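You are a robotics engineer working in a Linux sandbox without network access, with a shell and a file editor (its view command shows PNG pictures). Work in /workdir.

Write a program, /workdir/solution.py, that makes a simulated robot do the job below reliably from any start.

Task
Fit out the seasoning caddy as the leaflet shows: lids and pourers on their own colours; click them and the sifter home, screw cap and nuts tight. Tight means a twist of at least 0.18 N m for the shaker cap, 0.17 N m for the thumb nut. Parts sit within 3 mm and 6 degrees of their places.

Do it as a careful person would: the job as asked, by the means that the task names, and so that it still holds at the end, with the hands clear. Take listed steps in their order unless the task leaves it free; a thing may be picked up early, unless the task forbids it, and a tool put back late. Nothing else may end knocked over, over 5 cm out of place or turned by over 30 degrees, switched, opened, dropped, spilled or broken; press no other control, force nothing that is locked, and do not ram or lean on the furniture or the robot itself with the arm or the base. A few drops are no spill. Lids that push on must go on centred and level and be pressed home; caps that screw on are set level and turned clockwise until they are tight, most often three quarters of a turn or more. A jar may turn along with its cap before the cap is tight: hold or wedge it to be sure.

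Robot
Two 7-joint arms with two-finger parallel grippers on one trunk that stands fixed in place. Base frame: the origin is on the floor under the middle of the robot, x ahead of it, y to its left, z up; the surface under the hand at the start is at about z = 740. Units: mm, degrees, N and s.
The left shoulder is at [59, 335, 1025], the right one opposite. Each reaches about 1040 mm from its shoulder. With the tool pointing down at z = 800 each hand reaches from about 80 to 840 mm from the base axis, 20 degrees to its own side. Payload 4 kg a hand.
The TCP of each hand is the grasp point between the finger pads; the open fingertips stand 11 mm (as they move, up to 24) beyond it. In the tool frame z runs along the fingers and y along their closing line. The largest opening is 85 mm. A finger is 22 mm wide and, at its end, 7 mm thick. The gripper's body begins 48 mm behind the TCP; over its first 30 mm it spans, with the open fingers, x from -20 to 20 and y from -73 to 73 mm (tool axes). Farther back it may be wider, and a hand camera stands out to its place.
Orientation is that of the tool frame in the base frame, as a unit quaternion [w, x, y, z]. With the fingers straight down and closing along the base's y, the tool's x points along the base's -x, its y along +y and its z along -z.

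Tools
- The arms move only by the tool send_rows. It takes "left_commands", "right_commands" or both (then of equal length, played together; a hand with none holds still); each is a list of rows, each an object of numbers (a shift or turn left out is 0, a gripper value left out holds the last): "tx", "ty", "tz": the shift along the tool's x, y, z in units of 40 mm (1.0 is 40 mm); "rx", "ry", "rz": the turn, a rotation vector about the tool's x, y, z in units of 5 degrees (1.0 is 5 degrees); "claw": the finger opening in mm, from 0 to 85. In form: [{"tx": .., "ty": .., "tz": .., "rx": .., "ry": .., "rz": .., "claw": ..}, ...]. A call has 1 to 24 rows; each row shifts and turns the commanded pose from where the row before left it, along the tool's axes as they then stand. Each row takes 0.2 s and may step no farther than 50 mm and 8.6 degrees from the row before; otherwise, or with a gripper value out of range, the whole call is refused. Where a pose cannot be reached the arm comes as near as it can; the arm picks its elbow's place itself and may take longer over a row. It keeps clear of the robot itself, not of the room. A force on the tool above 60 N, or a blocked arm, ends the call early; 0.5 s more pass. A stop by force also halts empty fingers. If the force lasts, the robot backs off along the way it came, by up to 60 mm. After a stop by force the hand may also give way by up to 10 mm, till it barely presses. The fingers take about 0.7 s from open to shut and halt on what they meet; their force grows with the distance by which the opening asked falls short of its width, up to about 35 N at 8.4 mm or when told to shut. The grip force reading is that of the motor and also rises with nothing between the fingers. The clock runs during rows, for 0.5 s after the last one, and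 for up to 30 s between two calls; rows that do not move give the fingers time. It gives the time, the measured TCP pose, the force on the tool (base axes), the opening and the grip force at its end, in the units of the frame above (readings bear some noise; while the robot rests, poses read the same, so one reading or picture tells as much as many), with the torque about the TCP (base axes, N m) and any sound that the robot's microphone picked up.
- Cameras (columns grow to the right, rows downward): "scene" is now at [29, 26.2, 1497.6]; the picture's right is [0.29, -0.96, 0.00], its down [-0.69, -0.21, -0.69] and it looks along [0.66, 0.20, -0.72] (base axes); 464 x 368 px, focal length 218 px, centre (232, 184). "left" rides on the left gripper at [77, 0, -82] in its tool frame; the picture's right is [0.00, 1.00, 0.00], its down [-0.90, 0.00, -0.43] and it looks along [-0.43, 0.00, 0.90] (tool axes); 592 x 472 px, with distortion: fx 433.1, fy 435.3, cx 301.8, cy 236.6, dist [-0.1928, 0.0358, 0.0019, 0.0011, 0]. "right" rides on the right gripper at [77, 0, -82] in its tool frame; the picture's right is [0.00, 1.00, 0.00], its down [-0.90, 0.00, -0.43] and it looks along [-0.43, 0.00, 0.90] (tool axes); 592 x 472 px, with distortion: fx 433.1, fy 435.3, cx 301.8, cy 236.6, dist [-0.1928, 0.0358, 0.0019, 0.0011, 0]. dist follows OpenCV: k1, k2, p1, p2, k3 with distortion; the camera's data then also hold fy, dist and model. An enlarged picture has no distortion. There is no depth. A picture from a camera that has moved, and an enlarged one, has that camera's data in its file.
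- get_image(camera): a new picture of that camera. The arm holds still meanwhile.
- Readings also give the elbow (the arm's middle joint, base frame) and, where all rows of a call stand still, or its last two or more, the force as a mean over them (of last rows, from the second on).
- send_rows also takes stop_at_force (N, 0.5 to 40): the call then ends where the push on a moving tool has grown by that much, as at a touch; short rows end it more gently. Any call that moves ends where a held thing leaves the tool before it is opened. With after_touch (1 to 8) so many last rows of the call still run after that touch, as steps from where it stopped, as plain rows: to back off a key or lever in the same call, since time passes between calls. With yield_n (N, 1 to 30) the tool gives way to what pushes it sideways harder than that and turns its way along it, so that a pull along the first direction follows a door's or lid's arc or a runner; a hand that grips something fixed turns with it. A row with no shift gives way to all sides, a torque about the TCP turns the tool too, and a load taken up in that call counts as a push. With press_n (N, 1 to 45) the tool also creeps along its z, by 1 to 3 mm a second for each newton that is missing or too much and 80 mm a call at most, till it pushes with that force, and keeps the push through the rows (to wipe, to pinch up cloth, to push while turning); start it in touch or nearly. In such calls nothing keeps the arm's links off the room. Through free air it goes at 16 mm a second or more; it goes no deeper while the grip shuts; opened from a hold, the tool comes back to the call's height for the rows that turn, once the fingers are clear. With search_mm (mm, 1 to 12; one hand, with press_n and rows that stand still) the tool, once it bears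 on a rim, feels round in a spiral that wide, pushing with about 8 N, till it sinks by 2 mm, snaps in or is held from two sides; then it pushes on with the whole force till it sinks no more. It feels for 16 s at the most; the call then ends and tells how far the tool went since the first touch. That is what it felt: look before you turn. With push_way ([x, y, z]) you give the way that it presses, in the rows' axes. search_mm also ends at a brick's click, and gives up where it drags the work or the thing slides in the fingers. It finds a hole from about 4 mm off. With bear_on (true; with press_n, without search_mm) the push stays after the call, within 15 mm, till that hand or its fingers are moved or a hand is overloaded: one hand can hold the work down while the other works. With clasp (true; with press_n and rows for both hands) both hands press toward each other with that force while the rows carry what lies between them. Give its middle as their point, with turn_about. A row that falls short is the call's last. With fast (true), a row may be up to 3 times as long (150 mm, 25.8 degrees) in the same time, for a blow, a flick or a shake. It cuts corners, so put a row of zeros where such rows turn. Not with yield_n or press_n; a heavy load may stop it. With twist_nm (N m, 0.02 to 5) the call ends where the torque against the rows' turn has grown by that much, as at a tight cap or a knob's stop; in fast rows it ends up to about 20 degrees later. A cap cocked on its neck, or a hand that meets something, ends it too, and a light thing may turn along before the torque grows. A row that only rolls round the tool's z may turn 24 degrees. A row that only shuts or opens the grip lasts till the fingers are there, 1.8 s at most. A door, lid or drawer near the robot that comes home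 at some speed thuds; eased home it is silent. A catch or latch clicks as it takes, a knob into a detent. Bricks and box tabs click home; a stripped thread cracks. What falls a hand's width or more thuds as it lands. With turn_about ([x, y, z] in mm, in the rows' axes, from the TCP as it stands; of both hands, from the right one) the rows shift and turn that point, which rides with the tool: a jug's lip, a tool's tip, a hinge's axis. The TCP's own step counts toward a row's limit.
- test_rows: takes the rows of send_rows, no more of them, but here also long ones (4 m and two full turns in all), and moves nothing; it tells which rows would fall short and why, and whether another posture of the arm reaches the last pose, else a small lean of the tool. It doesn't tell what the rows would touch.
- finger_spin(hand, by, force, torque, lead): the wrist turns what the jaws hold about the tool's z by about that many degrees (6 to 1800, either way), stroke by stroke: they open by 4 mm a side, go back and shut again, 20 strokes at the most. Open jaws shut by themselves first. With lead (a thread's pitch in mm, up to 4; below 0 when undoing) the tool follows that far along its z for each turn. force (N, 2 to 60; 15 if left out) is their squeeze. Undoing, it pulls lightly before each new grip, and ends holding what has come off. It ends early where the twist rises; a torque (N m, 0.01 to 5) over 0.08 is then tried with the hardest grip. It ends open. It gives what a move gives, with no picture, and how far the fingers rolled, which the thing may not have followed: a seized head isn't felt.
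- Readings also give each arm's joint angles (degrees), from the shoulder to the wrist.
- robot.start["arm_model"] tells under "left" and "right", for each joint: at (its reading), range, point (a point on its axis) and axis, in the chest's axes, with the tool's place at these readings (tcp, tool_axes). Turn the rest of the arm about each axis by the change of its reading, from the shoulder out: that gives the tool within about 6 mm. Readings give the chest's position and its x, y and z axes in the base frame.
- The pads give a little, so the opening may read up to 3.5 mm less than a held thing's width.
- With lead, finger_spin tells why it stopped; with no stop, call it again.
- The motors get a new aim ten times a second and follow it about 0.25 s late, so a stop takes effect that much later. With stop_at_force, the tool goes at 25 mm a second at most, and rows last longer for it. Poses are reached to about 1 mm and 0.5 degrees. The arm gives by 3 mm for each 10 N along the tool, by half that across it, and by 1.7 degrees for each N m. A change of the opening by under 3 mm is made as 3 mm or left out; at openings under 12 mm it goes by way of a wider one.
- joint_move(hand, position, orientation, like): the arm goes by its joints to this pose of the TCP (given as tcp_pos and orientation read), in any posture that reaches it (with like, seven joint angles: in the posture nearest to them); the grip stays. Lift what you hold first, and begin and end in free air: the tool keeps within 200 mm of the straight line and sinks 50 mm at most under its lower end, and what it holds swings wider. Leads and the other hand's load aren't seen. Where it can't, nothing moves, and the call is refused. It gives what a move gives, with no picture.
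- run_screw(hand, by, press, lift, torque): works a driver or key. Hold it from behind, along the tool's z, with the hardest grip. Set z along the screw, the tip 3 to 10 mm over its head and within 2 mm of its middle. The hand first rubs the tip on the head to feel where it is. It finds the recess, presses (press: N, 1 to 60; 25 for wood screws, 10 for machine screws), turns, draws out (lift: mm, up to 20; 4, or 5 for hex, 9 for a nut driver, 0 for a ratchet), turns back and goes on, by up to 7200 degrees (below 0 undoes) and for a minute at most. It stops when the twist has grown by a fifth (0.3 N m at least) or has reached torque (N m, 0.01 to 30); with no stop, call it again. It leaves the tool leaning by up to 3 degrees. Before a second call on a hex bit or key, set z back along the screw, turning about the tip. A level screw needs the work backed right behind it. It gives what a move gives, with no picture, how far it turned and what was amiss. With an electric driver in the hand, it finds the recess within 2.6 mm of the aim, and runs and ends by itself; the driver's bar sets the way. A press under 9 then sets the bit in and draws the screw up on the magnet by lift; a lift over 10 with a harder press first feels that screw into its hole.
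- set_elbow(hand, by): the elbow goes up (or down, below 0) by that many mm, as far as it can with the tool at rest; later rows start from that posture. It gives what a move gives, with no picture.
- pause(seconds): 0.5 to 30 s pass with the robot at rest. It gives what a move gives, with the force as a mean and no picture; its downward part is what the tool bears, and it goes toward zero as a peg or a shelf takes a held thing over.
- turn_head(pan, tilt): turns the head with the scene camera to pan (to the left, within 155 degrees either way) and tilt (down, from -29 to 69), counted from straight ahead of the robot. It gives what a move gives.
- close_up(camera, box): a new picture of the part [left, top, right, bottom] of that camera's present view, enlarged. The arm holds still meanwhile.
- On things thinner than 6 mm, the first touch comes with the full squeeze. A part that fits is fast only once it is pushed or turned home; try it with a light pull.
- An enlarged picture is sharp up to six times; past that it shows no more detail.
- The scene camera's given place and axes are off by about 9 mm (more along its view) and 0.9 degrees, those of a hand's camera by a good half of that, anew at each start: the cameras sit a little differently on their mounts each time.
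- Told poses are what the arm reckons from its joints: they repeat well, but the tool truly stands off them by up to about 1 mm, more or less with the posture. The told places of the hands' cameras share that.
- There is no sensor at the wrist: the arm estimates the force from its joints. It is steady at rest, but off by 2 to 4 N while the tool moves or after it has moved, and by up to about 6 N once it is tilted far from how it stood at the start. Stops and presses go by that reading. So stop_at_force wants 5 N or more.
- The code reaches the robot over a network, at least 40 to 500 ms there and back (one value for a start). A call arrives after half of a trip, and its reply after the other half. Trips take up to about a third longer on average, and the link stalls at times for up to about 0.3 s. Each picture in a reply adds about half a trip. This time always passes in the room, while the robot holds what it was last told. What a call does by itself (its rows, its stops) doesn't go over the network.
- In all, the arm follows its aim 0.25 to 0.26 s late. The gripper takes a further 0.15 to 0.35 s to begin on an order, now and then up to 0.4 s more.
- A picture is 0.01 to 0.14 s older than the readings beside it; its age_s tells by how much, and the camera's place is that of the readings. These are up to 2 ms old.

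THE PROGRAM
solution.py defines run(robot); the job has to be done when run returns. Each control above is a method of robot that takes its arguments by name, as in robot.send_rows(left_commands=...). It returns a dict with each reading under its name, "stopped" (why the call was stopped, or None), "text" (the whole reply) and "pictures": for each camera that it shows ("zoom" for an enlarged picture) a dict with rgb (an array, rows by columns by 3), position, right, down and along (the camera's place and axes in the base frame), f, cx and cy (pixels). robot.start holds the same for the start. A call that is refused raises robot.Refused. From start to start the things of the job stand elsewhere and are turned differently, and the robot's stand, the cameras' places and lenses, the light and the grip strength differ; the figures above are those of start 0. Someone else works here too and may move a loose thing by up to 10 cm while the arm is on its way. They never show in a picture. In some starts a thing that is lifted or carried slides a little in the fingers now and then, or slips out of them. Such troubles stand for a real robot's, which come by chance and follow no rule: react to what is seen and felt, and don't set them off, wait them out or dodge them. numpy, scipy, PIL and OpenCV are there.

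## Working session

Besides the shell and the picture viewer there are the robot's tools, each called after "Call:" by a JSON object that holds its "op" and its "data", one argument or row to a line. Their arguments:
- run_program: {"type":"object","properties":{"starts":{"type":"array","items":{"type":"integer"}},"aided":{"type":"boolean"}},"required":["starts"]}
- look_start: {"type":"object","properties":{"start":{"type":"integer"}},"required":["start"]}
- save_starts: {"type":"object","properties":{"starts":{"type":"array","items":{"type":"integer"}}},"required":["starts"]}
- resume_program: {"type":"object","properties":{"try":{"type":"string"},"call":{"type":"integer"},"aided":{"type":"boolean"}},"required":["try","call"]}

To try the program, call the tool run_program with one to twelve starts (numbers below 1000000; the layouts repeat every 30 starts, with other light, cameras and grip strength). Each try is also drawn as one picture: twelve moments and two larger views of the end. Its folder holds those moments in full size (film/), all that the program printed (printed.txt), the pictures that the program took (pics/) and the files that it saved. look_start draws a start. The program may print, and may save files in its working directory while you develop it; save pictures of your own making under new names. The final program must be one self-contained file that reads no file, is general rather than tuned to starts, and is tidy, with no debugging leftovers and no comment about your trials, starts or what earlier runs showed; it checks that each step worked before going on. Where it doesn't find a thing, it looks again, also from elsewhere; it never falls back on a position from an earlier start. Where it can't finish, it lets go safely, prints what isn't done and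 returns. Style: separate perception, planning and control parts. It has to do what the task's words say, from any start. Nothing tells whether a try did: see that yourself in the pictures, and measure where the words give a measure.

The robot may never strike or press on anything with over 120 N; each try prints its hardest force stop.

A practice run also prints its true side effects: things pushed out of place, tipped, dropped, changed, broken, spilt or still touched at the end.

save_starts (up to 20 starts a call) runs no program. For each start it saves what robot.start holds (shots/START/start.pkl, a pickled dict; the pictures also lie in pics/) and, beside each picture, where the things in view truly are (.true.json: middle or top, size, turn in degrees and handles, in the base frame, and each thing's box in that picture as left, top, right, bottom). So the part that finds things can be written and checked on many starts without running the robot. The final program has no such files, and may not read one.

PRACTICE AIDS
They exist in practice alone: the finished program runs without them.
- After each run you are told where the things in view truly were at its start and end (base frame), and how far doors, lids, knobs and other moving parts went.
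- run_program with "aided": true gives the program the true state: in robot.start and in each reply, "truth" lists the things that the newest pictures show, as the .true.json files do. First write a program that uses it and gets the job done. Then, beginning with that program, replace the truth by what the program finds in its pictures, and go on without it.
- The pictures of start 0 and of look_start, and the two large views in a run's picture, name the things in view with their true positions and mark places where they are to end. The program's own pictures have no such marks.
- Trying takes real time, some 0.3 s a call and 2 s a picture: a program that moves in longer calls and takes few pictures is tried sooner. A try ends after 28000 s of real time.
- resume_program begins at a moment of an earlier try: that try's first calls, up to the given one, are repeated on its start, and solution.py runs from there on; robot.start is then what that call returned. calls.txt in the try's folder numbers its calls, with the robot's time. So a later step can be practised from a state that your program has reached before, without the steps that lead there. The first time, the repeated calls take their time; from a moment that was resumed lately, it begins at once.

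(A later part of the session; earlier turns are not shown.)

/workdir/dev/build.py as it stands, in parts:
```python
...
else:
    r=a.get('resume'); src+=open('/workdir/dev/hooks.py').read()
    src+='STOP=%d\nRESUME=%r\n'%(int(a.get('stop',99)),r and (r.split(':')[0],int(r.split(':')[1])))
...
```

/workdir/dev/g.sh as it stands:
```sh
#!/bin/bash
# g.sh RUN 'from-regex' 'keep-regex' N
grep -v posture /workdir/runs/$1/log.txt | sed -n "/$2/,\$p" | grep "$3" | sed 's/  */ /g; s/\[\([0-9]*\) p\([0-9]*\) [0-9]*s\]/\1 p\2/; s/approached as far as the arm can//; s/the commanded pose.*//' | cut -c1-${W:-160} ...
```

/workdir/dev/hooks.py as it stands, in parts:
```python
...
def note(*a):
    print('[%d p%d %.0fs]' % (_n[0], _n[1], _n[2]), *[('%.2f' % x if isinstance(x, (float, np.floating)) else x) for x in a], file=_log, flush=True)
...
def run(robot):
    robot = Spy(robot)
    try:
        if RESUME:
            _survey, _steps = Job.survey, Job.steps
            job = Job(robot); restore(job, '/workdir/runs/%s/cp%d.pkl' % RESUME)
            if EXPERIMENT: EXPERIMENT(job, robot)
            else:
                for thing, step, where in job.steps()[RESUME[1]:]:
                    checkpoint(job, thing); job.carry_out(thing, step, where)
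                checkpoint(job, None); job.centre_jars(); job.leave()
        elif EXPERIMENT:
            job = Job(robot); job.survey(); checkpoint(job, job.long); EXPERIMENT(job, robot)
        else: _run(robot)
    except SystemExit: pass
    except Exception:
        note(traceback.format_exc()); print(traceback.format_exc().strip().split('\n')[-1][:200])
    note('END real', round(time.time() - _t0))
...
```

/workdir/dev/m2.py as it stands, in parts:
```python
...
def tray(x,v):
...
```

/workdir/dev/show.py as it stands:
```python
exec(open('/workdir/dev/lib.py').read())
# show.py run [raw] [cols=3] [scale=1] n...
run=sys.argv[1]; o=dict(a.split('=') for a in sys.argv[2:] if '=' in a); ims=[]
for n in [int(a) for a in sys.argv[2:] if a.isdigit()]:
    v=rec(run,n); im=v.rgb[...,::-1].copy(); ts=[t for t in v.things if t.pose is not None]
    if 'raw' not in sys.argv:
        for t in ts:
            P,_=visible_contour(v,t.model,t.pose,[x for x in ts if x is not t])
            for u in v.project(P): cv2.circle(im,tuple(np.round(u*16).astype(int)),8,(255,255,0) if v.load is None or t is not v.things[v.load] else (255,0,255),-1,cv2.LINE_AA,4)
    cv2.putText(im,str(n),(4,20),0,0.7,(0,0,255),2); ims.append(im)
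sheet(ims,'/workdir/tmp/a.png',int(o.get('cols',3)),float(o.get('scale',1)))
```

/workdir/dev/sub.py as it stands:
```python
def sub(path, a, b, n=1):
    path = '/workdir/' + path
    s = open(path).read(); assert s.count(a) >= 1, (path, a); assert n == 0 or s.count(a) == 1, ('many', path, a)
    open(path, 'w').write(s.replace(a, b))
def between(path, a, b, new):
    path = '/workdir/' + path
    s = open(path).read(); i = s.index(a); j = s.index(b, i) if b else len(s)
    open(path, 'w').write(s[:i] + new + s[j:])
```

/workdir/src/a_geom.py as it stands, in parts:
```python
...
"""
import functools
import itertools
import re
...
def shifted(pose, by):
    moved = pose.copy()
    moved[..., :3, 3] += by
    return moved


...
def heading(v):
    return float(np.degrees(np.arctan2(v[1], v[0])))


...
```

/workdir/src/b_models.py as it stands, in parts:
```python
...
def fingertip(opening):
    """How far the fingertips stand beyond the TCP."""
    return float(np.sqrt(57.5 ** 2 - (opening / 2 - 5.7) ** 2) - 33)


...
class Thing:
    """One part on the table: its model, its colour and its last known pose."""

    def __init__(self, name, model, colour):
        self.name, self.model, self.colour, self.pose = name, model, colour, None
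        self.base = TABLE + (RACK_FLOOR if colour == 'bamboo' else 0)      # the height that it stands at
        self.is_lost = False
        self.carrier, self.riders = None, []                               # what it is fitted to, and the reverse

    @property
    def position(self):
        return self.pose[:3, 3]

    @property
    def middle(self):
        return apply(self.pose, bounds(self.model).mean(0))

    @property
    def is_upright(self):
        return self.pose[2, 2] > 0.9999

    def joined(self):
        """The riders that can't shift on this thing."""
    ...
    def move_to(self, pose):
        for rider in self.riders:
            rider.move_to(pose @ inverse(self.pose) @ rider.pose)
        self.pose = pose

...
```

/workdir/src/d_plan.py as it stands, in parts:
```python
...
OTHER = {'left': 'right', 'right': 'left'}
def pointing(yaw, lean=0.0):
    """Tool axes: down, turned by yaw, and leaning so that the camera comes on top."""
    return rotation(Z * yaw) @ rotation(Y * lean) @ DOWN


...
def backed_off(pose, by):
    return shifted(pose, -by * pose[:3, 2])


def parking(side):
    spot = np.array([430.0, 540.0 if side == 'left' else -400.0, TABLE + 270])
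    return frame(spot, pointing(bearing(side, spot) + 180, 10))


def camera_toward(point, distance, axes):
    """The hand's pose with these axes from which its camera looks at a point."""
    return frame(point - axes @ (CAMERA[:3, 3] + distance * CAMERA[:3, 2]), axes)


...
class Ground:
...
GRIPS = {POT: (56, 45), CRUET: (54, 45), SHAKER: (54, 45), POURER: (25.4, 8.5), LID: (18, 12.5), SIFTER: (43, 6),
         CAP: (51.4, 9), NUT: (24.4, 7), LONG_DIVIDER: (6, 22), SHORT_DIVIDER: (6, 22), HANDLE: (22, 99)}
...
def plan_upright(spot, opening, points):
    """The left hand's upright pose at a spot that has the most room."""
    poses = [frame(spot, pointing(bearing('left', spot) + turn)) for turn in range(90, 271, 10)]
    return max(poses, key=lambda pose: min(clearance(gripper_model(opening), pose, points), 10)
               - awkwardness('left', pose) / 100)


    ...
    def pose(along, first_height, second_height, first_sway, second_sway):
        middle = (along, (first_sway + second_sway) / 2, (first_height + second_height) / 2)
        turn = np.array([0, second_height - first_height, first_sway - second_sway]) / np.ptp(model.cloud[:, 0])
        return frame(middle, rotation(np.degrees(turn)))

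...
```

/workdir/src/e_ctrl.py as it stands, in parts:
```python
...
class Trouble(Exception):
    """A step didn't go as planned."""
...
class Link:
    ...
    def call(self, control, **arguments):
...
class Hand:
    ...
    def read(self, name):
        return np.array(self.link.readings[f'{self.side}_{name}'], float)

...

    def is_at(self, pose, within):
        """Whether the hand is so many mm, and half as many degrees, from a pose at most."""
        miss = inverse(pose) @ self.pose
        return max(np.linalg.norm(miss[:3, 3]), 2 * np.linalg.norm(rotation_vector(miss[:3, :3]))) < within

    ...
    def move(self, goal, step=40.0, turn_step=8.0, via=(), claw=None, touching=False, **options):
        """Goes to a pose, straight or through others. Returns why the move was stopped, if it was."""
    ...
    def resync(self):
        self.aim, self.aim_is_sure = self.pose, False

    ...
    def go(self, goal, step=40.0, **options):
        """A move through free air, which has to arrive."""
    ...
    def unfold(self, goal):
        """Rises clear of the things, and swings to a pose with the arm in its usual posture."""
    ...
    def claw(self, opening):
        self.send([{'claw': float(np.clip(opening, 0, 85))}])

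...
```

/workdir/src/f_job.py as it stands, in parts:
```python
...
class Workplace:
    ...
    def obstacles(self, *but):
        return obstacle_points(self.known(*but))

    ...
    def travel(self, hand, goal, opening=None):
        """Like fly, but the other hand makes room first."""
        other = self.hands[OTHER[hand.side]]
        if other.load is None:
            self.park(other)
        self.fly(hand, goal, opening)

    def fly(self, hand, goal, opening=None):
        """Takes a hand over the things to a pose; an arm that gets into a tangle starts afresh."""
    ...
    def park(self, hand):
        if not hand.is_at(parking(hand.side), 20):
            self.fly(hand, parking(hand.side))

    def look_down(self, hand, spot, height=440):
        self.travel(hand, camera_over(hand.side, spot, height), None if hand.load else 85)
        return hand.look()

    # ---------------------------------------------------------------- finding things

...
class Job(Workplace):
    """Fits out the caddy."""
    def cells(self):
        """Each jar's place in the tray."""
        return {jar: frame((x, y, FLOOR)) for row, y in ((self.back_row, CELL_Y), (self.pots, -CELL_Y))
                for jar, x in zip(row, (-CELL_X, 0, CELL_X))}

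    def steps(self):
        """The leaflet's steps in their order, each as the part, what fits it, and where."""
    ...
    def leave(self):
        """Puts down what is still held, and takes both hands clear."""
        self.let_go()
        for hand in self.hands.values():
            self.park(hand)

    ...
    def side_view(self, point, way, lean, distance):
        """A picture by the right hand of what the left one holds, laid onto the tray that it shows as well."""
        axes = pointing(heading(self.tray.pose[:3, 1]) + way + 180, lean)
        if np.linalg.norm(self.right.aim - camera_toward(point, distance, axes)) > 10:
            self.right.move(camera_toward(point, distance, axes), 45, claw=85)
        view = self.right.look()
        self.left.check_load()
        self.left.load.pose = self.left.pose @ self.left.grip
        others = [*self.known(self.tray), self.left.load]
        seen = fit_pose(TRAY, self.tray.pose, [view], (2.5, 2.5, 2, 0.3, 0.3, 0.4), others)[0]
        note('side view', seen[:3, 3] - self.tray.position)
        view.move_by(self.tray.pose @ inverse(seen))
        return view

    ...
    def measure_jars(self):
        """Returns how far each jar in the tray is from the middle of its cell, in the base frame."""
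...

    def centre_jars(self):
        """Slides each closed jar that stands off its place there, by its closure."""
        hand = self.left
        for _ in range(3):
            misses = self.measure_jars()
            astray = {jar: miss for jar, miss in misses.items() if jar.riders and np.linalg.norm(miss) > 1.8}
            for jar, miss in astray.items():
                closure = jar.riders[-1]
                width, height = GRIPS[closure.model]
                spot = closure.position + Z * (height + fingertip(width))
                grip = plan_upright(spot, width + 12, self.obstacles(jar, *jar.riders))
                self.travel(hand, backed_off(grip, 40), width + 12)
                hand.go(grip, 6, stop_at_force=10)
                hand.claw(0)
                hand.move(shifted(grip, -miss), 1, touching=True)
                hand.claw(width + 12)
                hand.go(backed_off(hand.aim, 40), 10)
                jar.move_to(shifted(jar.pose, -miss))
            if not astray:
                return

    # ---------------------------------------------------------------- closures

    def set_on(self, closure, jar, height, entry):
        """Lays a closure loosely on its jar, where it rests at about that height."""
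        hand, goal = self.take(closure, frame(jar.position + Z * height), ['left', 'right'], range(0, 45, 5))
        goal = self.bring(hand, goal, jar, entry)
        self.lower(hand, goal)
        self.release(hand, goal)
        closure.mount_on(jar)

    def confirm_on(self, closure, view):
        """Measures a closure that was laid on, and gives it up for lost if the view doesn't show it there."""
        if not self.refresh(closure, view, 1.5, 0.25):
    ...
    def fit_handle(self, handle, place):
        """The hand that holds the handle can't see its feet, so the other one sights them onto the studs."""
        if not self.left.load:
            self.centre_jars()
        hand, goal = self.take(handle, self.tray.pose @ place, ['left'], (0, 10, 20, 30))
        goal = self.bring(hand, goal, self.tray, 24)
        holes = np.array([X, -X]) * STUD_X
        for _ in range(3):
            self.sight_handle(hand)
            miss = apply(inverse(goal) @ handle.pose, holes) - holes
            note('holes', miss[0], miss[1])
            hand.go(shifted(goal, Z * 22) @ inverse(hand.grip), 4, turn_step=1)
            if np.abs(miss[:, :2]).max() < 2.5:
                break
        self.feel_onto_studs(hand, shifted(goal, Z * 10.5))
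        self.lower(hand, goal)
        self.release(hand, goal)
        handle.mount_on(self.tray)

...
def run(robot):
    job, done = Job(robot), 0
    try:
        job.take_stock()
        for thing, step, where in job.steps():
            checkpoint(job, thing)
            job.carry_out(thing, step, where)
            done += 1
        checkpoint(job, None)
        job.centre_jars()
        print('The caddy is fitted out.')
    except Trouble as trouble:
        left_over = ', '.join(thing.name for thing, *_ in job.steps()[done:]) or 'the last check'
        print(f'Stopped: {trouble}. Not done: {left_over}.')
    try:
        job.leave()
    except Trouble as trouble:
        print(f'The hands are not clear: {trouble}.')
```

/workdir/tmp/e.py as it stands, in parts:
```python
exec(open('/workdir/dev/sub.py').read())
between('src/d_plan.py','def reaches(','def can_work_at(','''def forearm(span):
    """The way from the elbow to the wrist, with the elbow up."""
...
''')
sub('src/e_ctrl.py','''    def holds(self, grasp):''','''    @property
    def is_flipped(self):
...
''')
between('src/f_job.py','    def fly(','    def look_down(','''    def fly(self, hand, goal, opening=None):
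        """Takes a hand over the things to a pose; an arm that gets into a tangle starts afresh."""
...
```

```bash
cd /workdir; tail -22 runs/041_start48/log.txt | cut -c1-200; python3 dev/show.py 041_start48 cols=3 scale=0.75 226 262 264 266 276 278; ls runs/041_start48/v | tail -3
```

```text
[1189 p275 2022s]   <send_rows> None | right hand out of reach, approached as far as the arm can: row 1 (row 1: the arm would meet the other arm; short by 23.0 mm and 0.0 degrees)
[1191 p275 2031s] holes [-3.07  1.24 19.13] [-3.03  1.14 24.17]
[1194 p276 2036s]   posture right 51 [-21  58 -64 114 -53  -2 118] 20 -10
[1194 p276 2036s] side view [ 0.07  0.64 -0.21]
[1196 p277 2040s]   posture right 60 [  29   66  -70  124  -54 -101   46] -45 -31
[1196 p277 2040s] side view [ 0.04  0.32 -0.17]
[1197 p277 2042s]   <send_rows> None | right hand out of reach, approached as far as the arm can: row 7 (row 7: the arm would meet the other arm; short by 38.0 mm and 2.0 degrees)
[1198 p278 2042s]   posture right 56 [ 59  76 -58  62 -53 -91  69] -63 11
[1198 p278 2042s] side view [ 0.88 -0.28  0.55]
[1199 p278 2043s]   <send_rows> None | right hand out of reach, approached as far as the arm can: row 1 (row 1: the arm would meet the other arm; short by 4.0 mm and 0.0 degrees)
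[1200 p278 2044s]   <send_rows> None | right hand out of reach, approached as far as the arm can: row 1 (row 1: the arm would meet the other arm; short by 44.0 mm and 4.0 degrees)
[1200 p278 2044s] UNFOLD [ 58.6  75.6 -57.5  61.8 -52.7 -90.6  68.5]
[1201 p278 2045s]   <send_rows> None | right hand out of reach, approached as far as the arm can: row 1 (row 1: the arm would meet the other arm; short by 22.0 mm and 0.0 degrees)
[1203 p278 2054s] holes [-1.51  0.93 19.64] [-1.45  1.1  25.36]
[1206 p278 2065s] spiral [2.14 2.09 5.44] [1.1 3.6 7.6]
[1207 p278 2066s]   <send_rows> stopped in row 2 (left hand): the force on the tool changed by as much as was asked; the commanded pose now lies on the row's line, as far along as the tool got | stopp
[1207 p278 2066s] down [ 1.78  1.21 13.65] [ 0.3  0.3 -1.9]
[1207 p278 2066s] TROUBLE the handle did not go down
[1207 p278 2066s] GIVEN UP handle the handle could not be fitted
[1213 p278 2079s]   <send_rows> stopped in row 7 (left hand): the force on the tool changed by as much as was asked; the commanded pose now lies on the row's line, as far along as the tool got | stopp
[1213 p278 2079s] down [-0.82  0.34  1.04] [-1.1  0.2 -2.8]
[1219 p278 2088s] END real 2958
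277.png
278.pkl
278.png
```

View /workdir/tmp/a.png

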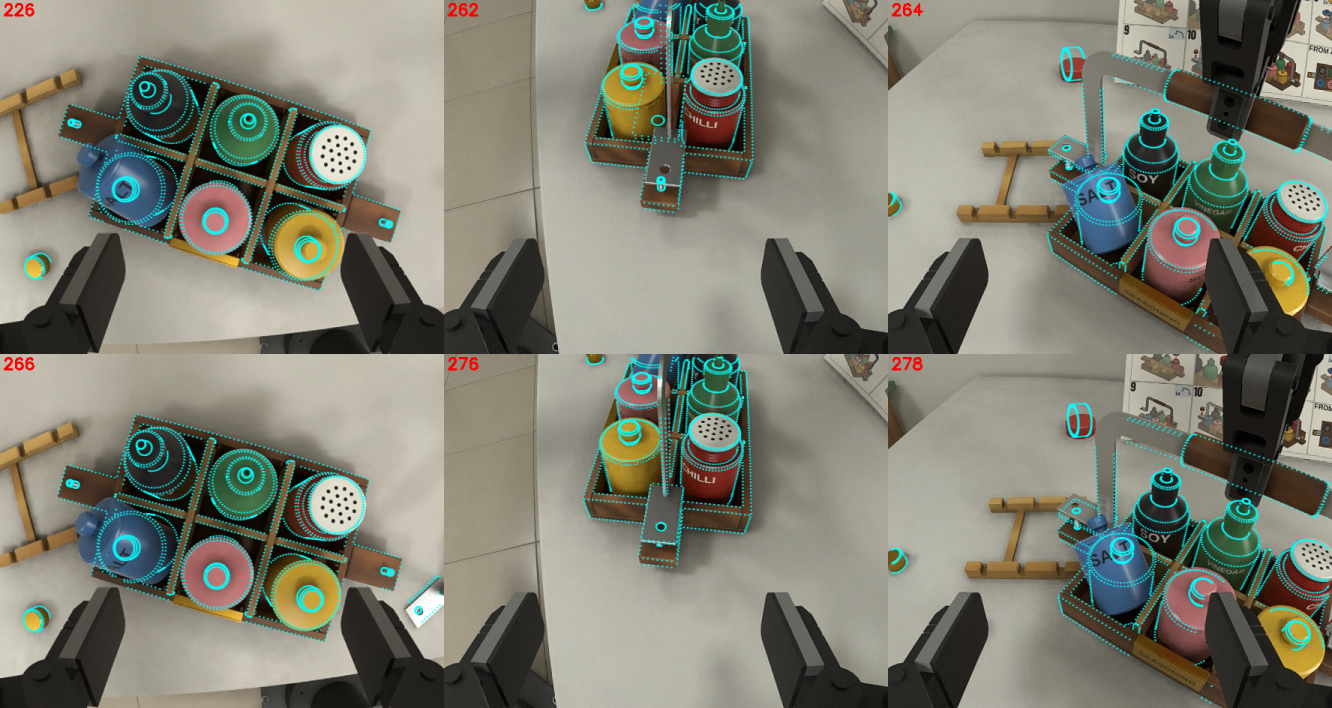

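```bash
cd /workdir; for r in runs/039_start3[0-49]; do echo -n "$(basename $r): "; sed -n '/step 19/,$p' $r/log.txt | grep "refresh" | awk '{printf "%s ", $NF}'; echo; done; cat runs/039*/log.txt runs/04[01]*/log.txt | grep "posture" | sed 's/[][]/ /g' | awk '{j=$7; if(j<0)j=-j; b=int(j/20)*20; h[$5" "b]++} END{for(k in h) print k, h[k]}' | sort -k1,1 -k2n | tr '\n' ';'; echo; grep -h "joint_move" runs/039*/log.txt runs/04[01]*/log.txt | cut -c1-220 | sed 's/^\[[^]]*\]//' | sort | uniq -c | sort -rn | head; grep -h "refused" runs/039*/log.txt runs/04[01]*/log.txt | cut -c1-260 | head -3
```

```text
039_start30: 0.82 0.49 0.40 0.61 0.49 0.49 0.50 
039_start31: 0.83 0.53 0.55 0.67 0.58 0.69 0.64 
039_start32: 0.85 0.51 0.52 0.70 0.68 0.74 0.69 
039_start33: 0.85 0.53 0.51 0.64 0.53 0.55 0.50 0.84 0.52 0.50 0.63 0.52 0.55 0.51 
039_start34: 0.79 0.54 0.59 0.69 0.64 0.69 0.71 0.79 0.52 0.58 0.67 0.62 0.69 0.70 
039_start39: 0.82 0.52 0.56 0.68 0.62 0.59 0.65 
None 0 13;left 0 1739;left 20 1165;left 40 477;left 60 235;left 80 164;left 100 85;left 120 93;left 140 104;left 160 102;right 0 636;right 20 487;right 40 238;right 60 133;right 80 64;right 100 4;right 120 3;right 140 6;right 160 17;
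[624 p119 1009s] TROUBLE the robot refused a call: it found no way there; nothing moved
[658 p123 1061s] TROUBLE the robot refused a call: it found no way there; nothing moved
[690 p127 1113s] TROUBLE the robot refused a call: it found no way there; nothing moved
```

```bash
cd /workdir; for r in runs/039* runs/04[01]*; do echo -n "$(basename $r): "; awk '/=== step/{s=$6} /posture (left|right)/{l=$0; gsub(/[][]/," ",l); split(l,a," "); j=a[7]<0?-a[7]:a[7]; if(j>110) c[substr(a[5],1,1) s]++} END{for(k in c) printf "%s:%d ", k, c[k]}' $r/log.txt; echo; done; grep "posture left" runs/039_start31/log.txt | awk '{l=$0; gsub(/[][]/," ",l); split(l,a," "); if (a[7]>110||a[7]<-110) print}' | head -8 | sed 's/  */ /g'
```

```text
039_start30: 
039_start31: 
039_start32: 
039_start33: 
039_start34: l0:2 
039_start35: l0:2 l3:73 
039_start36: 
039_start37: l16:238 
039_start38: 
039_start39: l17:1 
040_start40: 
040_start41: r16:1 
040_start42: l0:2 r0:1 
040_start43: r0:1 
040_start44: l16:1 l9:7 r3:2 
040_start45: 
040_start46: 
041_start44: r2:2 
041_start46: 
041_start47: l16:1 
041_start48: l16:1 r16:19 
```

```bash
cd /workdir; cat > /tmp/e5.py <<'EOF'
exec(open('/workdir/dev/sub.py').read())
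A, J, P, C, E, M = 'src/a_geom.py', 'src/f_job.py', 'src/d_plan.py', 'src/c_percept.py', 'src/e_ctrl.py', 'src/b_models.py'
sub(A, "import functools\n", "import contextlib\nimport functools\n")
sub(E, "    def is_at(self, pose, within):", '''    @property
    def is_wound_up(self):
        """Whether the arm's first joint has swung round toward its stop."""
        return abs(self.read('joint angles')[0]) > 110

    def is_at(self, pose, within):''')
sub(J, '''        """Like fly, but the other hand makes room first."""
        other = self.hands[OTHER[hand.side]]
        if other.load is None:
            self.park(other)
''', '''        """Like fly, but the other hand makes room first, and an arm that is wound up gets unwound."""
        other = self.hands[OTHER[hand.side]]
        if other.load is None:
            self.park(other)
        if hand.load is None and hand.is_wound_up:
            self.park(hand)
''')
sub(J, '''            self.fly(hand, parking(hand.side))

''', '''            self.fly(hand, parking(hand.side))
        if hand.load is None and hand.is_wound_up:
            note('UNWIND', hand.side, hand.read('joint angles'))
            with contextlib.suppress(Trouble):             # it can do most of its work that way, too
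                hand.unfold(parking(hand.side))

''')
sub(J, '''        axes = pointing(heading(self.tray.pose[:3, 1]) + way + 180, lean)
        if np.linalg.norm(self.right.aim - camera_toward(point, distance, axes)) > 10:
            self.right.move(camera_toward(point, distance, axes), 45, claw=85)
''', '''        pose = camera_toward(point, distance, pointing(heading(self.tray.pose[:3, 1]) + way + 180, lean))
        if np.linalg.norm(self.right.aim - pose) > 10:
            self.right.move(pose, 45, claw=85)
        if not self.right.is_at(pose, 80):
            note('SIDE VIEW MISSED', self.right.pose[:3, 3] - pose[:3, 3])
            self.right.unfold(parking('right'))
            self.right.move(pose, 45, claw=85)
''')
sub(J, '''            if np.abs(miss[:, :2]).max() < 2.5:
                break
''', '''            if np.abs(miss[:, :2]).max() < 2.5:
                break
        else:
            raise Trouble('its holes could not be lined up with the studs')
''')
between(J, "    def centre_jars(self):", "    # ---------------------------------------------------------------- closures", '''    def centre_jars(self):
        """Slides each closed jar that stands off its place there. Returns the misses that are left."""
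        for _ in range(3):
            misses = self.measure_jars()
            astray = [jar for jar, miss in misses.items() if jar.riders and np.linalg.norm(miss) > 1.8]
            if not astray:
                return misses
            for jar in astray:
                self.slide(jar, -misses[jar])
        return self.measure_jars()

    def slide(self, jar, by):
        """Slides a jar over the tray's floor, by its closure."""
        hand, closure = self.left, jar.riders[-1]
        width, height = GRIPS[closure.model]
        spot = closure.position + Z * (height + fingertip(width))
        grip = plan_upright(spot, width + 12, self.obstacles(jar, *jar.riders))
        self.travel(hand, backed_off(grip, 40), width + 12)
        hand.go(grip, 6, stop_at_force=10)
        hand.claw(0)
        hand.move(shifted(grip, by), 1, touching=True)
        hand.claw(width + 12)
        hand.go(backed_off(hand.aim, 40), 10)
        jar.move_to(shifted(jar.pose, by))

    def check_jars(self):
        """The last check: each jar has to be seen standing on its place."""
        misses = self.centre_jars()
        for jar in self.cells():
            if jar not in misses or np.linalg.norm(misses[jar]) > 3:
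                raise Trouble(f'the {jar.name} does not stand on its place')

''')
sub(J, "        checkpoint(job, None)\n        job.centre_jars()\n", "        checkpoint(job, None)\n        job.check_jars()\n")
sub('dev/hooks.py', "job.centre_jars(); job.leave()", "job.check_jars(); job.leave()")
EOF
python3 /tmp/e5.py; python3 dev/build.py final; python3 dev/lint.py; awk 'length>120' solution.py; tail -12 dev/hooks.py
cat > dev/x16.py <<'EOF'
CAP_ = 3600
_cp = checkpoint
def checkpoint(job, thing):
    _cp(job, thing)
    k = [s[0] for s in job.steps()].index(thing) if thing else 19
    side = {1: 'right', 6: 'left', 16: 'right', 17: 'left'}.get(k)
    if side and WIND[0]:
        h = job.hands[side]
        for x in job.hands.values(): job.park(x)
        g = parking(side); s = 1 if side == 'right' else -1
        try:
            job.link.call('joint_move', hand=side, position=g[:3, 3].tolist(), orientation=np.roll(Rotation.from_matrix(g[:3, :3]).as_quat(), 1).tolist(), like=[160 * s, -30, 130 * s, 100, 0, 50, 0])
        except Trouble as t: note('wind refused', t)
        h.resync(); note('WOUND', side, h.read('joint angles'))
WIND = [False]
_init3 = Job.__init__
def _job_init3(self, robot):
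    _init3(self, robot); WIND[0] = int(abs(np.sum(robot.start['pictures']['scene']['position'])) * 1000) % 2 == 0; note('WIND', WIND[0])
Job.__init__ = _job_init3
EOF
python3 dev/build.py exp=dev/x16.py
```

```text
UNUSED run
UNUSED GLOBAL run
['open']
            else:
                for thing, step, where in job.steps()[RESUME[1]:]:
                    checkpoint(job, thing); job.carry_out(thing, step, where)
                checkpoint(job, None); job.check_jars(); job.leave()
        elif EXPERIMENT:
            job = Job(robot); job.survey(); checkpoint(job, job.long); EXPERIMENT(job, robot)
        else: _run(robot)
    except SystemExit: pass
    except Exception:
        note(traceback.format_exc()); print(traceback.format_exc().strip().split('\n')[-1][:200])
    note('END real', round(time.time() - _t0))
EXPERIMENT = None; CAP_ = 4200
```

Call:
{"op": "run_program", "data": {
  "starts": [48,75,64,49,66,67],
  "aided": true
}}

```text
start 48: the program ran to its end; ended at 1574 s after 850 calls; force stops 0; side effects: none; picture: runs/042_start48/film.png
truly, at the start (base frame, mm): caddy tray middle [566.0, 185.0, 764.0], turned -90.0 degrees; long divider middle [634.0, 425.0, 767.0], turned 13.0 degrees; short divider middle [625.0, 466.0, 767.0], turned 13.0 degrees; short divider middle [616.0, 507.0, 767.0], turned 13.0 degrees; salt pot middle [688.0, -249.0, 772.0], turned -80.0 degrees; sugar pot middle [708.0, -30.0, 772.0], turned -83.0 degrees; pepper pot middle [709.0, -133.0, 772.0], turned -100.0 degrees; soy cruet middle [792.0, -124.0, 785.0], turned -107.0 degrees; vinegar cruet middle [788.0, 8.0, 785.0], turned -96.0 degrees; chilli shaker middle [817.0, -229.0, 780.0], turned -70.0 degrees; carrying handle middle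 [712.0, 190.0, 801.0], turned -89.0 degrees; pot lid middle [620.0, -112.0, 753.0], turned -96.0 degrees; pot lid middle [586.0, -206.0, 753.0], turned -83.0 degrees; pot lid middle [624.0, -29.0, 753.0], turned -87.0 degrees; pourer middle [459.0, -35.0, 755.0], turned -108.0 degrees; pourer middle [537.0, -15.0, 755.0], turned -116.0 degrees
truly, at the end (base frame, mm): caddy tray middle [573.0, 189.0, 764.0], turned -89.0 degrees; long divider middle [574.0, 189.0, 767.0], turned -89.0 degrees; short divider middle [574.0, 225.0, 767.0], turned 1.0 degrees; short divider middle [575.0, 153.0, 767.0], turned 1.0 degrees; salt pot middle [536.0, 260.0, 778.0], turned -49.0 degrees; sugar pot middle [537.0, 188.0, 778.0], turned -72.0 degrees; pepper pot middle [537.0, 116.0, 778.0], turned -89.0 degrees; soy cruet middle [610.0, 261.0, 791.0], turned -75.0 degrees; vinegar cruet middle [609.0, 189.0, 791.0], turned -75.0 degrees; chilli shaker middle [611.0, 118.0, 786.0], turned -106.0 degrees; carrying handle middle [573.0, 188.0, 835.0], turned -89.0 degrees; pot lid middle [536.0, 260.0, 818.0], turned -76.0 degrees; pot lid middle [537.0, 187.0, 818.0], turned -54.0 degrees; pot lid middle [537.0, 116.0, 817.0], turned -77.0 degrees; pourer middle [610.0, 261.0, 843.0], turned -66.0 degrees; pourer middle [609.0, 189.0, 843.0], turned -77.0 degrees
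Setback with the short divider: the left hand was stopped in row 1 (left hand): the held thing left the tool.
The caddy is fitted out.

start 75: the program ran to its end; ended at 2010 s after 917 calls; force stops 0; side effects: none; picture: runs/042_start75/film.png
truly, at the start (base frame, mm): caddy tray middle [572.0, 199.0, 764.0], turned -94.0 degrees; long divider middle [600.0, 446.0, 767.0], turned 12.0 degrees; short divider middle [591.0, 487.0, 767.0], turned 12.0 degrees; short divider middle [582.0, 528.0, 767.0], turned 12.0 degrees; salt pot middle [664.0, -256.0, 772.0], turned -87.0 degrees; sugar pot middle [709.0, -41.0, 772.0], turned -94.0 degrees; pepper pot middle [674.0, -131.0, 772.0], turned -100.0 degrees; soy cruet middle [770.0, -129.0, 785.0], turned -61.0 degrees; vinegar cruet middle [797.0, 7.0, 785.0], turned -101.0 degrees; chilli shaker middle [892.0, -133.0, 780.0], turned -99.0 degrees; carrying handle middle [747.0, 233.0, 801.0], turned -89.0 degrees; pot lid middle [573.0, -116.0, 753.0], turned -90.0 degrees; pot lid middle [590.0, -224.0, 753.0], turned -93.0 degrees; pot lid middle [576.0, -24.0, 753.0], turned -66.0 degrees; pourer middle [468.0, -40.0, 755.0], turned -79.0 degrees; pourer middle [458.0, -131.0, 755.0], turned -81.0 degrees
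truly, at the end (base frame, mm): caddy tray middle [579.0, 197.0, 764.0], turned -93.0 degrees; long divider middle [579.0, 197.0, 767.0], turned -93.0 degrees; short divider middle [582.0, 233.0, 767.0], turned -3.0 degrees; short divider middle [578.0, 161.0, 767.0], turned -4.0 degrees; salt pot middle [664.0, -256.0, 772.0], turned -87.0 degrees; sugar pot middle [709.0, -41.0, 772.0], turned -94.0 degrees; pepper pot middle [674.0, -131.0, 772.0], turned -100.0 degrees; soy cruet middle [622.0, 269.0, 791.0], turned -45.0 degrees; vinegar cruet middle [616.0, 195.0, 791.0], turned -84.0 degrees; chilli shaker middle [611.0, 123.0, 786.0], turned -91.0 degrees; carrying handle middle [747.0, 233.0, 801.0], turned -89.0 degrees; pot lid middle [573.0, -116.0, 753.0], turned -90.0 degrees; pot lid middle [590.0, -224.0, 753.0], turned -93.0 degrees; pot lid middle [576.0, -24.0, 753.0], turned -66.0 degrees; pourer middle [622.0, 269.0, 843.0], turned -39.0 degrees; pourer middle [616.0, 195.0, 843.0], turned -50.0 degrees
Setback with the sifter: the left hand was stopped in row 6 (left hand): the held thing left the tool.
Setback with the sifter: the sifter was not found.
Setback with the sifter: the sifter was not found.
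Setback with the sifter: the sifter was not found.
Setback with the sifter: the sifter was not found.
Stopped: the sifter could not be fitted. Not done: sifter, cap, blue pot, pink pot, yellow pot, blue lid, pink lid, yellow lid, handle, thumb nut, thumb nut.

start 64: the program ran to its end; ended at 2073 s after 945 calls; force stops 0; side effects: none; picture: runs/042_start64/film.png
truly, at the start (base frame, mm): caddy tray middle [590.0, 195.0, 764.0], turned -95.0 degrees; long divider middle [556.0, 448.0, 767.0], turned -30.0 degrees; short divider middle [577.0, 484.0, 767.0], turned -30.0 degrees; short divider middle [598.0, 521.0, 767.0], turned -30.0 degrees; salt pot middle [682.0, -205.0, 772.0], turned -108.0 degrees; sugar pot middle [685.0, -42.0, 772.0], turned -68.0 degrees; pepper pot middle [680.0, -123.0, 772.0], turned -90.0 degrees; soy cruet middle [856.0, -62.0, 785.0], turned -91.0 degrees; vinegar cruet middle [774.0, -53.0, 785.0], turned -66.0 degrees; chilli shaker middle [781.0, -206.0, 780.0], turned -65.0 degrees; carrying handle middle [730.0, 207.0, 801.0], turned -96.0 degrees; pot lid middle [603.0, -119.0, 753.0], turned -94.0 degrees; pot lid middle [586.0, -241.0, 753.0], turned -105.0 degrees; pot lid middle [582.0, -30.0, 753.0], turned -83.0 degrees; pourer middle [460.0, -58.0, 755.0], turned -66.0 degrees; pourer middle [467.0, -118.0, 755.0], turned -63.0 degrees
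truly, at the end (base frame, mm): caddy tray middle [588.0, 201.0, 764.0], turned -95.0 degrees; long divider middle [589.0, 201.0, 767.0], turned -95.0 degrees; short divider middle [592.0, 237.0, 767.0], turned -5.0 degrees; short divider middle [586.0, 164.0, 767.0], turned -5.0 degrees; salt pot middle [560.0, 275.0, 778.0], turned -123.0 degrees; sugar pot middle [553.0, 203.0, 778.0], turned -51.0 degrees; pepper pot middle [547.0, 132.0, 778.0], turned -85.0 degrees; soy cruet middle [633.0, 268.0, 791.0], turned -62.0 degrees; vinegar cruet middle [626.0, 198.0, 791.0], turned -51.0 degrees; chilli shaker middle [619.0, 126.0, 786.0], turned -79.0 degrees; carrying handle middle [588.0, 202.0, 835.0], turned -95.0 degrees; pot lid middle [560.0, 275.0, 817.0], turned -58.0 degrees; pot lid middle [553.0, 203.0, 818.0], turned -65.0 degrees; pot lid middle [547.0, 132.0, 817.0], turned -73.0 degrees; pourer middle [633.0, 268.0, 843.0], turned -27.0 degrees; pourer middle [626.0, 198.0, 843.0], turned -35.0 degrees
Setback with the handle: the left hand was stopped in row 4 (left hand): the held thing left the tool.
Setback with the thumb nut: the thumb nut did not go down.
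The caddy is fitted out.

start 49: the program ran to its end; ended at 1532 s after 841 calls; force stops 0; side effects: none; picture: runs/042_start49/film.png
truly, at the start (base frame, mm): caddy tray middle [566.0, 208.0, 764.0], turned -98.0 degrees; long divider middle [644.0, 443.0, 767.0], turned 0.0 degrees; short divider middle [644.0, 485.0, 767.0], turned 0.0 degrees; short divider middle [645.0, 527.0, 767.0], turned 0.0 degrees; salt pot middle [675.0, -208.0, 772.0], turned -112.0 degrees; sugar pot middle [673.0, -12.0, 772.0], turned -91.0 degrees; pepper pot middle [687.0, -116.0, 772.0], turned -85.0 degrees; soy cruet middle [764.0, -137.0, 785.0], turned -82.0 degrees; vinegar cruet middle [788.0, -49.0, 785.0], turned -109.0 degrees; chilli shaker middle [769.0, -220.0, 780.0], turned -109.0 degrees; carrying handle middle [765.0, 206.0, 801.0], turned -83.0 degrees; pot lid middle [580.0, -132.0, 753.0], turned -99.0 degrees; pot lid middle [587.0, -256.0, 753.0], turned -76.0 degrees; pot lid middle [588.0, -27.0, 753.0], turned -68.0 degrees; pourer middle [502.0, -45.0, 755.0], turned -75.0 degrees; pourer middle [463.0, -122.0, 755.0], turned -110.0 degrees
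truly, at the end (base frame, mm): caddy tray middle [576.0, 209.0, 764.0], turned -96.0 degrees; long divider middle [577.0, 209.0, 767.0], turned -96.0 degrees; short divider middle [581.0, 245.0, 767.0], turned -6.0 degrees; short divider middle [574.0, 173.0, 767.0], turned -6.0 degrees; salt pot middle [547.0, 284.0, 778.0], turned -117.0 degrees; sugar pot middle [540.0, 212.0, 778.0], turned -97.0 degrees; pepper pot middle [532.0, 141.0, 778.0], turned -80.0 degrees; soy cruet middle [621.0, 277.0, 791.0], turned -8.0 degrees; vinegar cruet middle [614.0, 206.0, 791.0], turned -84.0 degrees; chilli shaker middle [607.0, 133.0, 786.0], turned -129.0 degrees; carrying handle middle [578.0, 209.0, 835.0], turned -96.0 degrees; pot lid middle [547.0, 284.0, 817.0], turned -59.0 degrees; pot lid middle [540.0, 212.0, 817.0], turned -36.0 degrees; pot lid middle [533.0, 141.0, 818.0], turned -58.0 degrees; pourer middle [621.0, 277.0, 843.0], turned -33.0 degrees; pourer middle [614.0, 206.0, 843.0], turned -78.0 degrees
The caddy is fitted out.

start 66: the program ran to its end; ended at 1564 s after 865 calls; force stops 0; side effects: none; picture: runs/042_start66/film.png
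truly, at the start (base frame, mm): caddy tray middle [605.0, 210.0, 764.0], turned -88.0 degrees; long divider middle [630.0, 442.0, 767.0], turned 14.0 degrees; short divider middle [620.0, 483.0, 767.0], turned 14.0 degrees; short divider middle [610.0, 523.0, 767.0], turned 14.0 degrees; salt pot middle [766.0, -220.0, 772.0], turned -124.0 degrees; sugar pot middle [689.0, -21.0, 772.0], turned -99.0 degrees; pepper pot middle [663.0, -133.0, 772.0], turned -90.0 degrees; soy cruet middle [761.0, -127.0, 785.0], turned -85.0 degrees; vinegar cruet middle [813.0, -41.0, 785.0], turned -88.0 degrees; chilli shaker middle [858.0, -123.0, 780.0], turned -122.0 degrees; carrying handle middle [762.0, 183.0, 801.0], turned -86.0 degrees; pot lid middle [579.0, -129.0, 753.0], turned -79.0 degrees; pot lid middle [677.0, -250.0, 753.0], turned -99.0 degrees; pot lid middle [575.0, -16.0, 753.0], turned -94.0 degrees; pourer middle [450.0, 13.0, 755.0], turned -71.0 degrees; pourer middle [486.0, -64.0, 755.0], turned -107.0 degrees
truly, at the end (base frame, mm): caddy tray middle [614.0, 215.0, 764.0], turned -87.0 degrees; long divider middle [615.0, 215.0, 767.0], turned -87.0 degrees; short divider middle [612.0, 251.0, 767.0], turned 3.0 degrees; short divider middle [617.0, 179.0, 767.0], turned 3.0 degrees; salt pot middle [574.0, 285.0, 778.0], turned -91.0 degrees; sugar pot middle [579.0, 214.0, 778.0], turned -95.0 degrees; pepper pot middle [583.0, 140.0, 778.0], turned -67.0 degrees; soy cruet middle [647.0, 289.0, 791.0], turned -72.0 degrees; vinegar cruet middle [650.0, 217.0, 791.0], turned -65.0 degrees; chilli shaker middle [655.0, 145.0, 786.0], turned -164.0 degrees; carrying handle middle [615.0, 216.0, 835.0], turned -87.0 degrees; pot lid middle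 [574.0, 285.0, 817.0], turned -38.0 degrees; pot lid middle [579.0, 214.0, 818.0], turned -58.0 degrees; pot lid middle [583.0, 140.0, 818.0], turned -84.0 degrees; pourer middle [647.0, 289.0, 843.0], turned -38.0 degrees; pourer middle [650.0, 217.0, 843.0], turned -75.0 degrees
Setback with the pink lid: the right hand was stopped in row 16 (right hand): the held thing left the tool.
The caddy is fitted out.

start 67: the program ran to its end; ended at 1515 s after 831 calls; force stops 0; side effects: none; picture: runs/042_start67/film.png
truly, at the start (base frame, mm): caddy tray middle [616.0, 196.0, 764.0], turned -95.0 degrees; long divider middle [584.0, 431.0, 767.0], turned -15.0 degrees; short divider middle [594.0, 472.0, 767.0], turned -15.0 degrees; short divider middle [605.0, 513.0, 767.0], turned -15.0 degrees; salt pot middle [674.0, -202.0, 772.0], turned -92.0 degrees; sugar pot middle [675.0, -45.0, 772.0], turned -97.0 degrees; pepper pot middle [680.0, -123.0, 772.0], turned -90.0 degrees; soy cruet middle [768.0, -106.0, 785.0], turned -91.0 degrees; vinegar cruet middle [771.0, -22.0, 785.0], turned -75.0 degrees; chilli shaker middle [784.0, -247.0, 780.0], turned -113.0 degrees; carrying handle middle [779.0, 235.0, 801.0], turned -92.0 degrees; pot lid middle [597.0, -111.0, 753.0], turned -88.0 degrees; pot lid middle [577.0, -227.0, 753.0], turned -73.0 degrees; pot lid middle [588.0, -30.0, 753.0], turned -76.0 degrees; pourer middle [449.0, 88.0, 755.0], turned -75.0 degrees; pourer middle [469.0, -20.0, 755.0], turned -69.0 degrees
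truly, at the end (base frame, mm): caddy tray middle [618.0, 206.0, 764.0], turned -92.0 degrees; long divider middle [619.0, 205.0, 767.0], turned -92.0 degrees; short divider middle [621.0, 242.0, 767.0], turned -2.0 degrees; short divider middle [617.0, 170.0, 767.0], turned -2.0 degrees; salt pot middle [585.0, 280.0, 778.0], turned -84.0 degrees; sugar pot middle [582.0, 206.0, 778.0], turned -90.0 degrees; pepper pot middle [579.0, 134.0, 778.0], turned -72.0 degrees; soy cruet middle [659.0, 276.0, 791.0], turned -83.0 degrees; vinegar cruet middle [656.0, 204.0, 791.0], turned -67.0 degrees; chilli shaker middle [652.0, 132.0, 786.0], turned -128.0 degrees; carrying handle middle [620.0, 207.0, 835.0], turned -92.0 degrees; pot lid middle [585.0, 280.0, 818.0], turned -58.0 degrees; pot lid middle [582.0, 206.0, 817.0], turned -44.0 degrees; pot lid middle [579.0, 134.0, 818.0], turned -66.0 degrees; pourer middle [659.0, 276.0, 843.0], turned -42.0 degrees; pourer middle [656.0, 204.0, 843.0], turned -38.0 degrees
The caddy is fitted out.
```

```bash
cd /workdir; for r in runs/042*; do echo "$(basename $r) $(grep -h 'leaflet\|WIND\|WOUND\|MISSED\|END\|wind' $r/log.txt | sed 's/^\[[^]]*\]//; s/  */ /g' | tr '\n' ';' | cut -c1-420)"; done; W=190 dev/g.sh 042_start75 'step 8' '.' 200 | grep -v "refresh tray" | head -50
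```

```text
042_start48  WIND True; leaflet 141.87 [166.66 20.51 6. ] [880.21 210.97 746. ] 4.32; WOUND right [124.1 -5.3 135.6 110.7 3.8 55.4 0.1]; UNWIND right [124.1 -5.3 135.6 110.7 3.8 55.4 0.1]; WOUND left [-159.6 -25.4 -104.9 100.2 -31. 65.7 33.3]; UNWIND left [-159.6 -25.4 -104.9 100.2 -31. 65.7 33.3]; WOUND right [124.1 -5.4 135.2 110.5 4.1 55.6 -0.3]; UNWIND right [124.1 -5.4 135.2 110.5 4.1 55.6 -0.3]; WOUND left [-159.6 -26. -10
042_start49  WIND True; leaflet 136.90 [ 126.51 -100.26 6. ] [892.34 107.1 746. ] -2.71; WOUND right [-21.6 5.3 -11.7 109. 1.6 55.7 -0.8]; WOUND left [-158.9 -26.3 -102.9 100.5 -32.6 66.2 34.9]; UNWIND left [-158.9 -26.3 -102.9 100.5 -32.6 66.2 34.9]; WOUND right [-21.7 5.3 -11.4 109.1 1. 55.6 -0.1]; WOUND left [-159.5 -26.2 -103.7 100.2 -32.2 66.4 34.8]; UNWIND left [-159.5 -26.2 -103.7 100.2 -32.2 66.4 34.8]; END real 2534;
042_start64  WIND True; leaflet 191.48 [75.61 56.3 6. ] [806.9 262.8 746. ] 1.91; WOUND right [-21.6 5.3 -11.7 109.1 1.5 55.8 -0.8]; WOUND left [-159.2 -26. -103.5 100.5 -32.4 66.2 34.8]; UNWIND left [-159.2 -26. -103.5 100.5 -32.4 66.2 34.8]; WOUND right [-23.6 5.5 -13.8 108.8 1.5 55.9 -0.5]; WOUND left [-159. -26.4 -103.1 100.3 -32.2 66.5 34.7]; UNWIND left [-159. -26.4 -103.1 100.3 -32.2 66.5 34.7]; END real 3098;
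042_start66  WIND True; leaflet 124.30 [109.37 68.96 6. ] [870.55 252.67 746. ] -13.96; WOUND right [125.1 -5.1 136.5 110.8 3.8 55.3 0. ]; UNWIND right [125.1 -5.1 136.5 110.8 3.8 55.3 0. ]; WOUND left [-159.2 -26.2 -103.5 100.1 -32. 66.7 34.7]; UNWIND left [-159.2 -26.2 -103.5 100.1 -32. 66.7 34.7]; WOUND right [-22.9 5.3 -13.1 109.3 1.7 55.3 -0.9]; WOUND left [-159.3 -26.2 -103.7 100.2 -32. 66.4 34.4]; UNWIND left [-159.3 -26.
042_start67  WIND True; leaflet 90.34 [ 96.9 -154.53 6. ] [875.83 82.68 746. ] -12.61; WOUND right [126.4 -5.4 137.7 110.5 3.9 55.6 -0.3]; UNWIND right [126.4 -5.4 137.7 110.5 3.9 55.6 -0.3]; WOUND left [-159.1 -26.7 -102.8 100.2 -32.7 66.8 35. ]; UNWIND left [-159.1 -26.7 -102.8 100.2 -32.7 66.8 35. ]; WOUND right [123.9 -5.3 135.4 110.7 3.7 55.4 0.4]; UNWIND right [123.9 -5.3 135.4 110.7 3.7 55.4 0.4]; WOUND left [-159.3 -26.2
042_start75  WIND True; leaflet 126.21 [43.84 74.45 6. ] [791.88 310.05 746. ] -2.48; WOUND right [124.7 -5.3 136.1 110.7 3.8 55.3 0.1]; UNWIND right [124.7 -5.3 136.1 110.7 3.8 55.3 0.1]; WOUND left [-159. -26. -103.5 100.6 -32.2 65.9 34.9]; UNWIND left [-159. -26. -103.5 100.6 -32.2 65.9 34.9]; END real 2858;
292 p60 =========== step 8 sifter call 292 real 799
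292 p60 pick sifter left 43 [ 488.26 -190.68 768.29 110. 0. -0. ]
295 p61 refresh sifter [2.03 1.66 0. ] 0.00 0.60
298 p61 grip 42.10 33.4
299 p62 refresh sifter [ 0.05 -0.11 0. ] 0.00 0.70
299 p62 held [ 0.06 -0.1 0.71]
303 p63 refresh shaker [-0.29 3.34 0. ] 0.00 0.67
305 p63 <send_rows> stopped in row 6 (left hand): the held thing left the tool; 
305 p63 TROUBLE the left hand was stopped in row 6 (left hand): the held thing left the tool
326 p70 hunt sifter [701.26 335.9 760. ] 5 0.09 [780.64 373.62 746.89] 25.00 []
340 p75 hunt sifter [761.91 123.04 760. ] 5 0.09 [619.12 60.65 772.88] 38.25 []
353 p80 hunt sifter [627.61 285.6 760. ] 5 0.05 [400.71 298.04 766.47] 75.57 []
367 p85 hunt sifter [612.39 124.53 760. ] 5 0.10 [494.5 286.15 762.69] 42.53 []
383 p91 hunt sifter [622.42 348.9 760. ] 5 0.11 [702.53 217.03 829.98] 41.76 []
398 p96 hunt sifter [627.75 -93.46 760. ] 5 0.05 [820.97 16.91 836.76] 70.11 []
416 p102 hunt sifter [629.79 -26.57 760. ] 5 0.05 [ 638.82 -189.41 748.99] 33.48 []
435 p108 hunt sifter [762.53 365.38 760. ] 5 0.18 [638.75 279.26 802.76] 148.40 []
446 p113 hunt sifter [636.88 276.24 797. ] 5 0.06 [768.44 361.12 777.94] 29.46 []
461 p118 hunt sifter [698.72 165.07 760. ] 5 0.12 [773.08 348.7 761.27] 50.80 []
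461 p118 TROUBLE the sifter was not found
481 p125 hunt sifter [627.28 286.36 760. ] 5 0.09 [716.71 173.58 793.88] 29.19 []
497 p130 hunt sifter [ 396.77 -115.47 760. ] 5 0.08 [593.61 -80.07 768.62] 43.00 []
514 p135 hunt sifter [759.02 363.28 760. ] 5 0.25 [637.97 279.21 799.12] 130.93 []
528 p140 hunt sifter [633.64 276.49 794.69] 5 0.08 [719.17 178.5 798.5 ] 37.65 []
541 p145 hunt sifter [612.39 124.53 760. ] 5 0.06 [492.01 294.58 758.4 ] 54.98 []
557 p151 hunt sifter [622.68 351.72 760. ] 5 0.07 [776.55 375.6 754.2 ] 36.09 []
573 p156 hunt sifter [583.91 -52.8 760. ] 5 0.05 [442.95 180.98 751.86] 46.58 []
589 p161 hunt sifter [601.18 37.57 760. ] 5 0.12 [689.03 140.89 793.18] 146.82 []
608 p167 hunt sifter [ 629.86 -201.11 760. ] 5 0.15 [729.38 -12.16 820.73] 99.93 []
608 p167 TROUBLE the sifter was not found
630 p174 hunt sifter [627.54 285.2 760. ] 5 0.07 [441.96 206.85 797.08] 62.42 []
646 p179 hunt sifter [ 397.75 -114.43 760. ] 5 0.08 [594.34 -79.27 767. ] 45.96 []
662 p184 hunt sifter [759.72 363.54 760. ] 5 0.23 [639.08 283.83 799.45] 124.07 []
675 p189 hunt sifter [634.57 280.49 795.66] 5 0.09 [714.92 185.67 804.44] 21.61 []
689 p194 hunt sifter [612.39 124.53 760. ] 5 0.12 [505.74 275.94 762.83] 44.53 []
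706 p200 hunt sifter [622.88 350.02 760. ] 5 0.10 [774.15 475.28 795.42] 35.70 []
722 p205 hunt sifter [584.77 -53.34 760. ] 5 0.05 [443.91 187.93 753.41] 53.02 []
738 p210 hunt sifter [602.53 39.01 760. ] 5 0.09 [478.21 150.08 831.18] 50.52 []
758 p216 hunt sifter [425.61 144.88 760. ] 5 0.08 [588.53 55.03 801.07] 56.63 []
758 p216 TROUBLE the sifter was not found
779 p223 hunt sifter [762.09 121.43 760. ] 5 0.11 [617.31 61.07 769.88] 39.10 []
793 p228 hunt sifter [763. 345.3 760. ] 5 0.12 [577.43 355.73 801.35] 123.02 []
806 p233 hunt sifter [698.78 333. 760. ] 5 0.09 [780.37 375.84 742.7 ] 9.53 []
820 p238 hunt sifter [612.39 124.53 760. ] 5 0.09 [492.35 289.49 763.66] 41.75 []
836 p244 hunt sifter [547.07 199.33 760. ] 5 0.05 [541. 80.46 770.03] 114.58 []
849 p249 hunt sifter [623.38 348.39 760. ] 5 0.13 [692. 187.56 783.59] 39.66 []
865 p254 hunt sifter [627.94 -93.48 760. ] 5 0.17 [801.64 7.31 856.95] 33.67 []
883 p260 hunt sifter [621.44 284.87 760. ] 5 0.09 [506.34 180.31 815.49] 90.00 []
900 p265 hunt sifter [628.11 -25.05 760. ] 5 0.05 [ 637.32 -187.75 754.15] 31.41 []
915 p270 hunt sifter [425.55 147.38 760. ] 5 0.04 [392.77 59.89 807.75] 43.11 []
```

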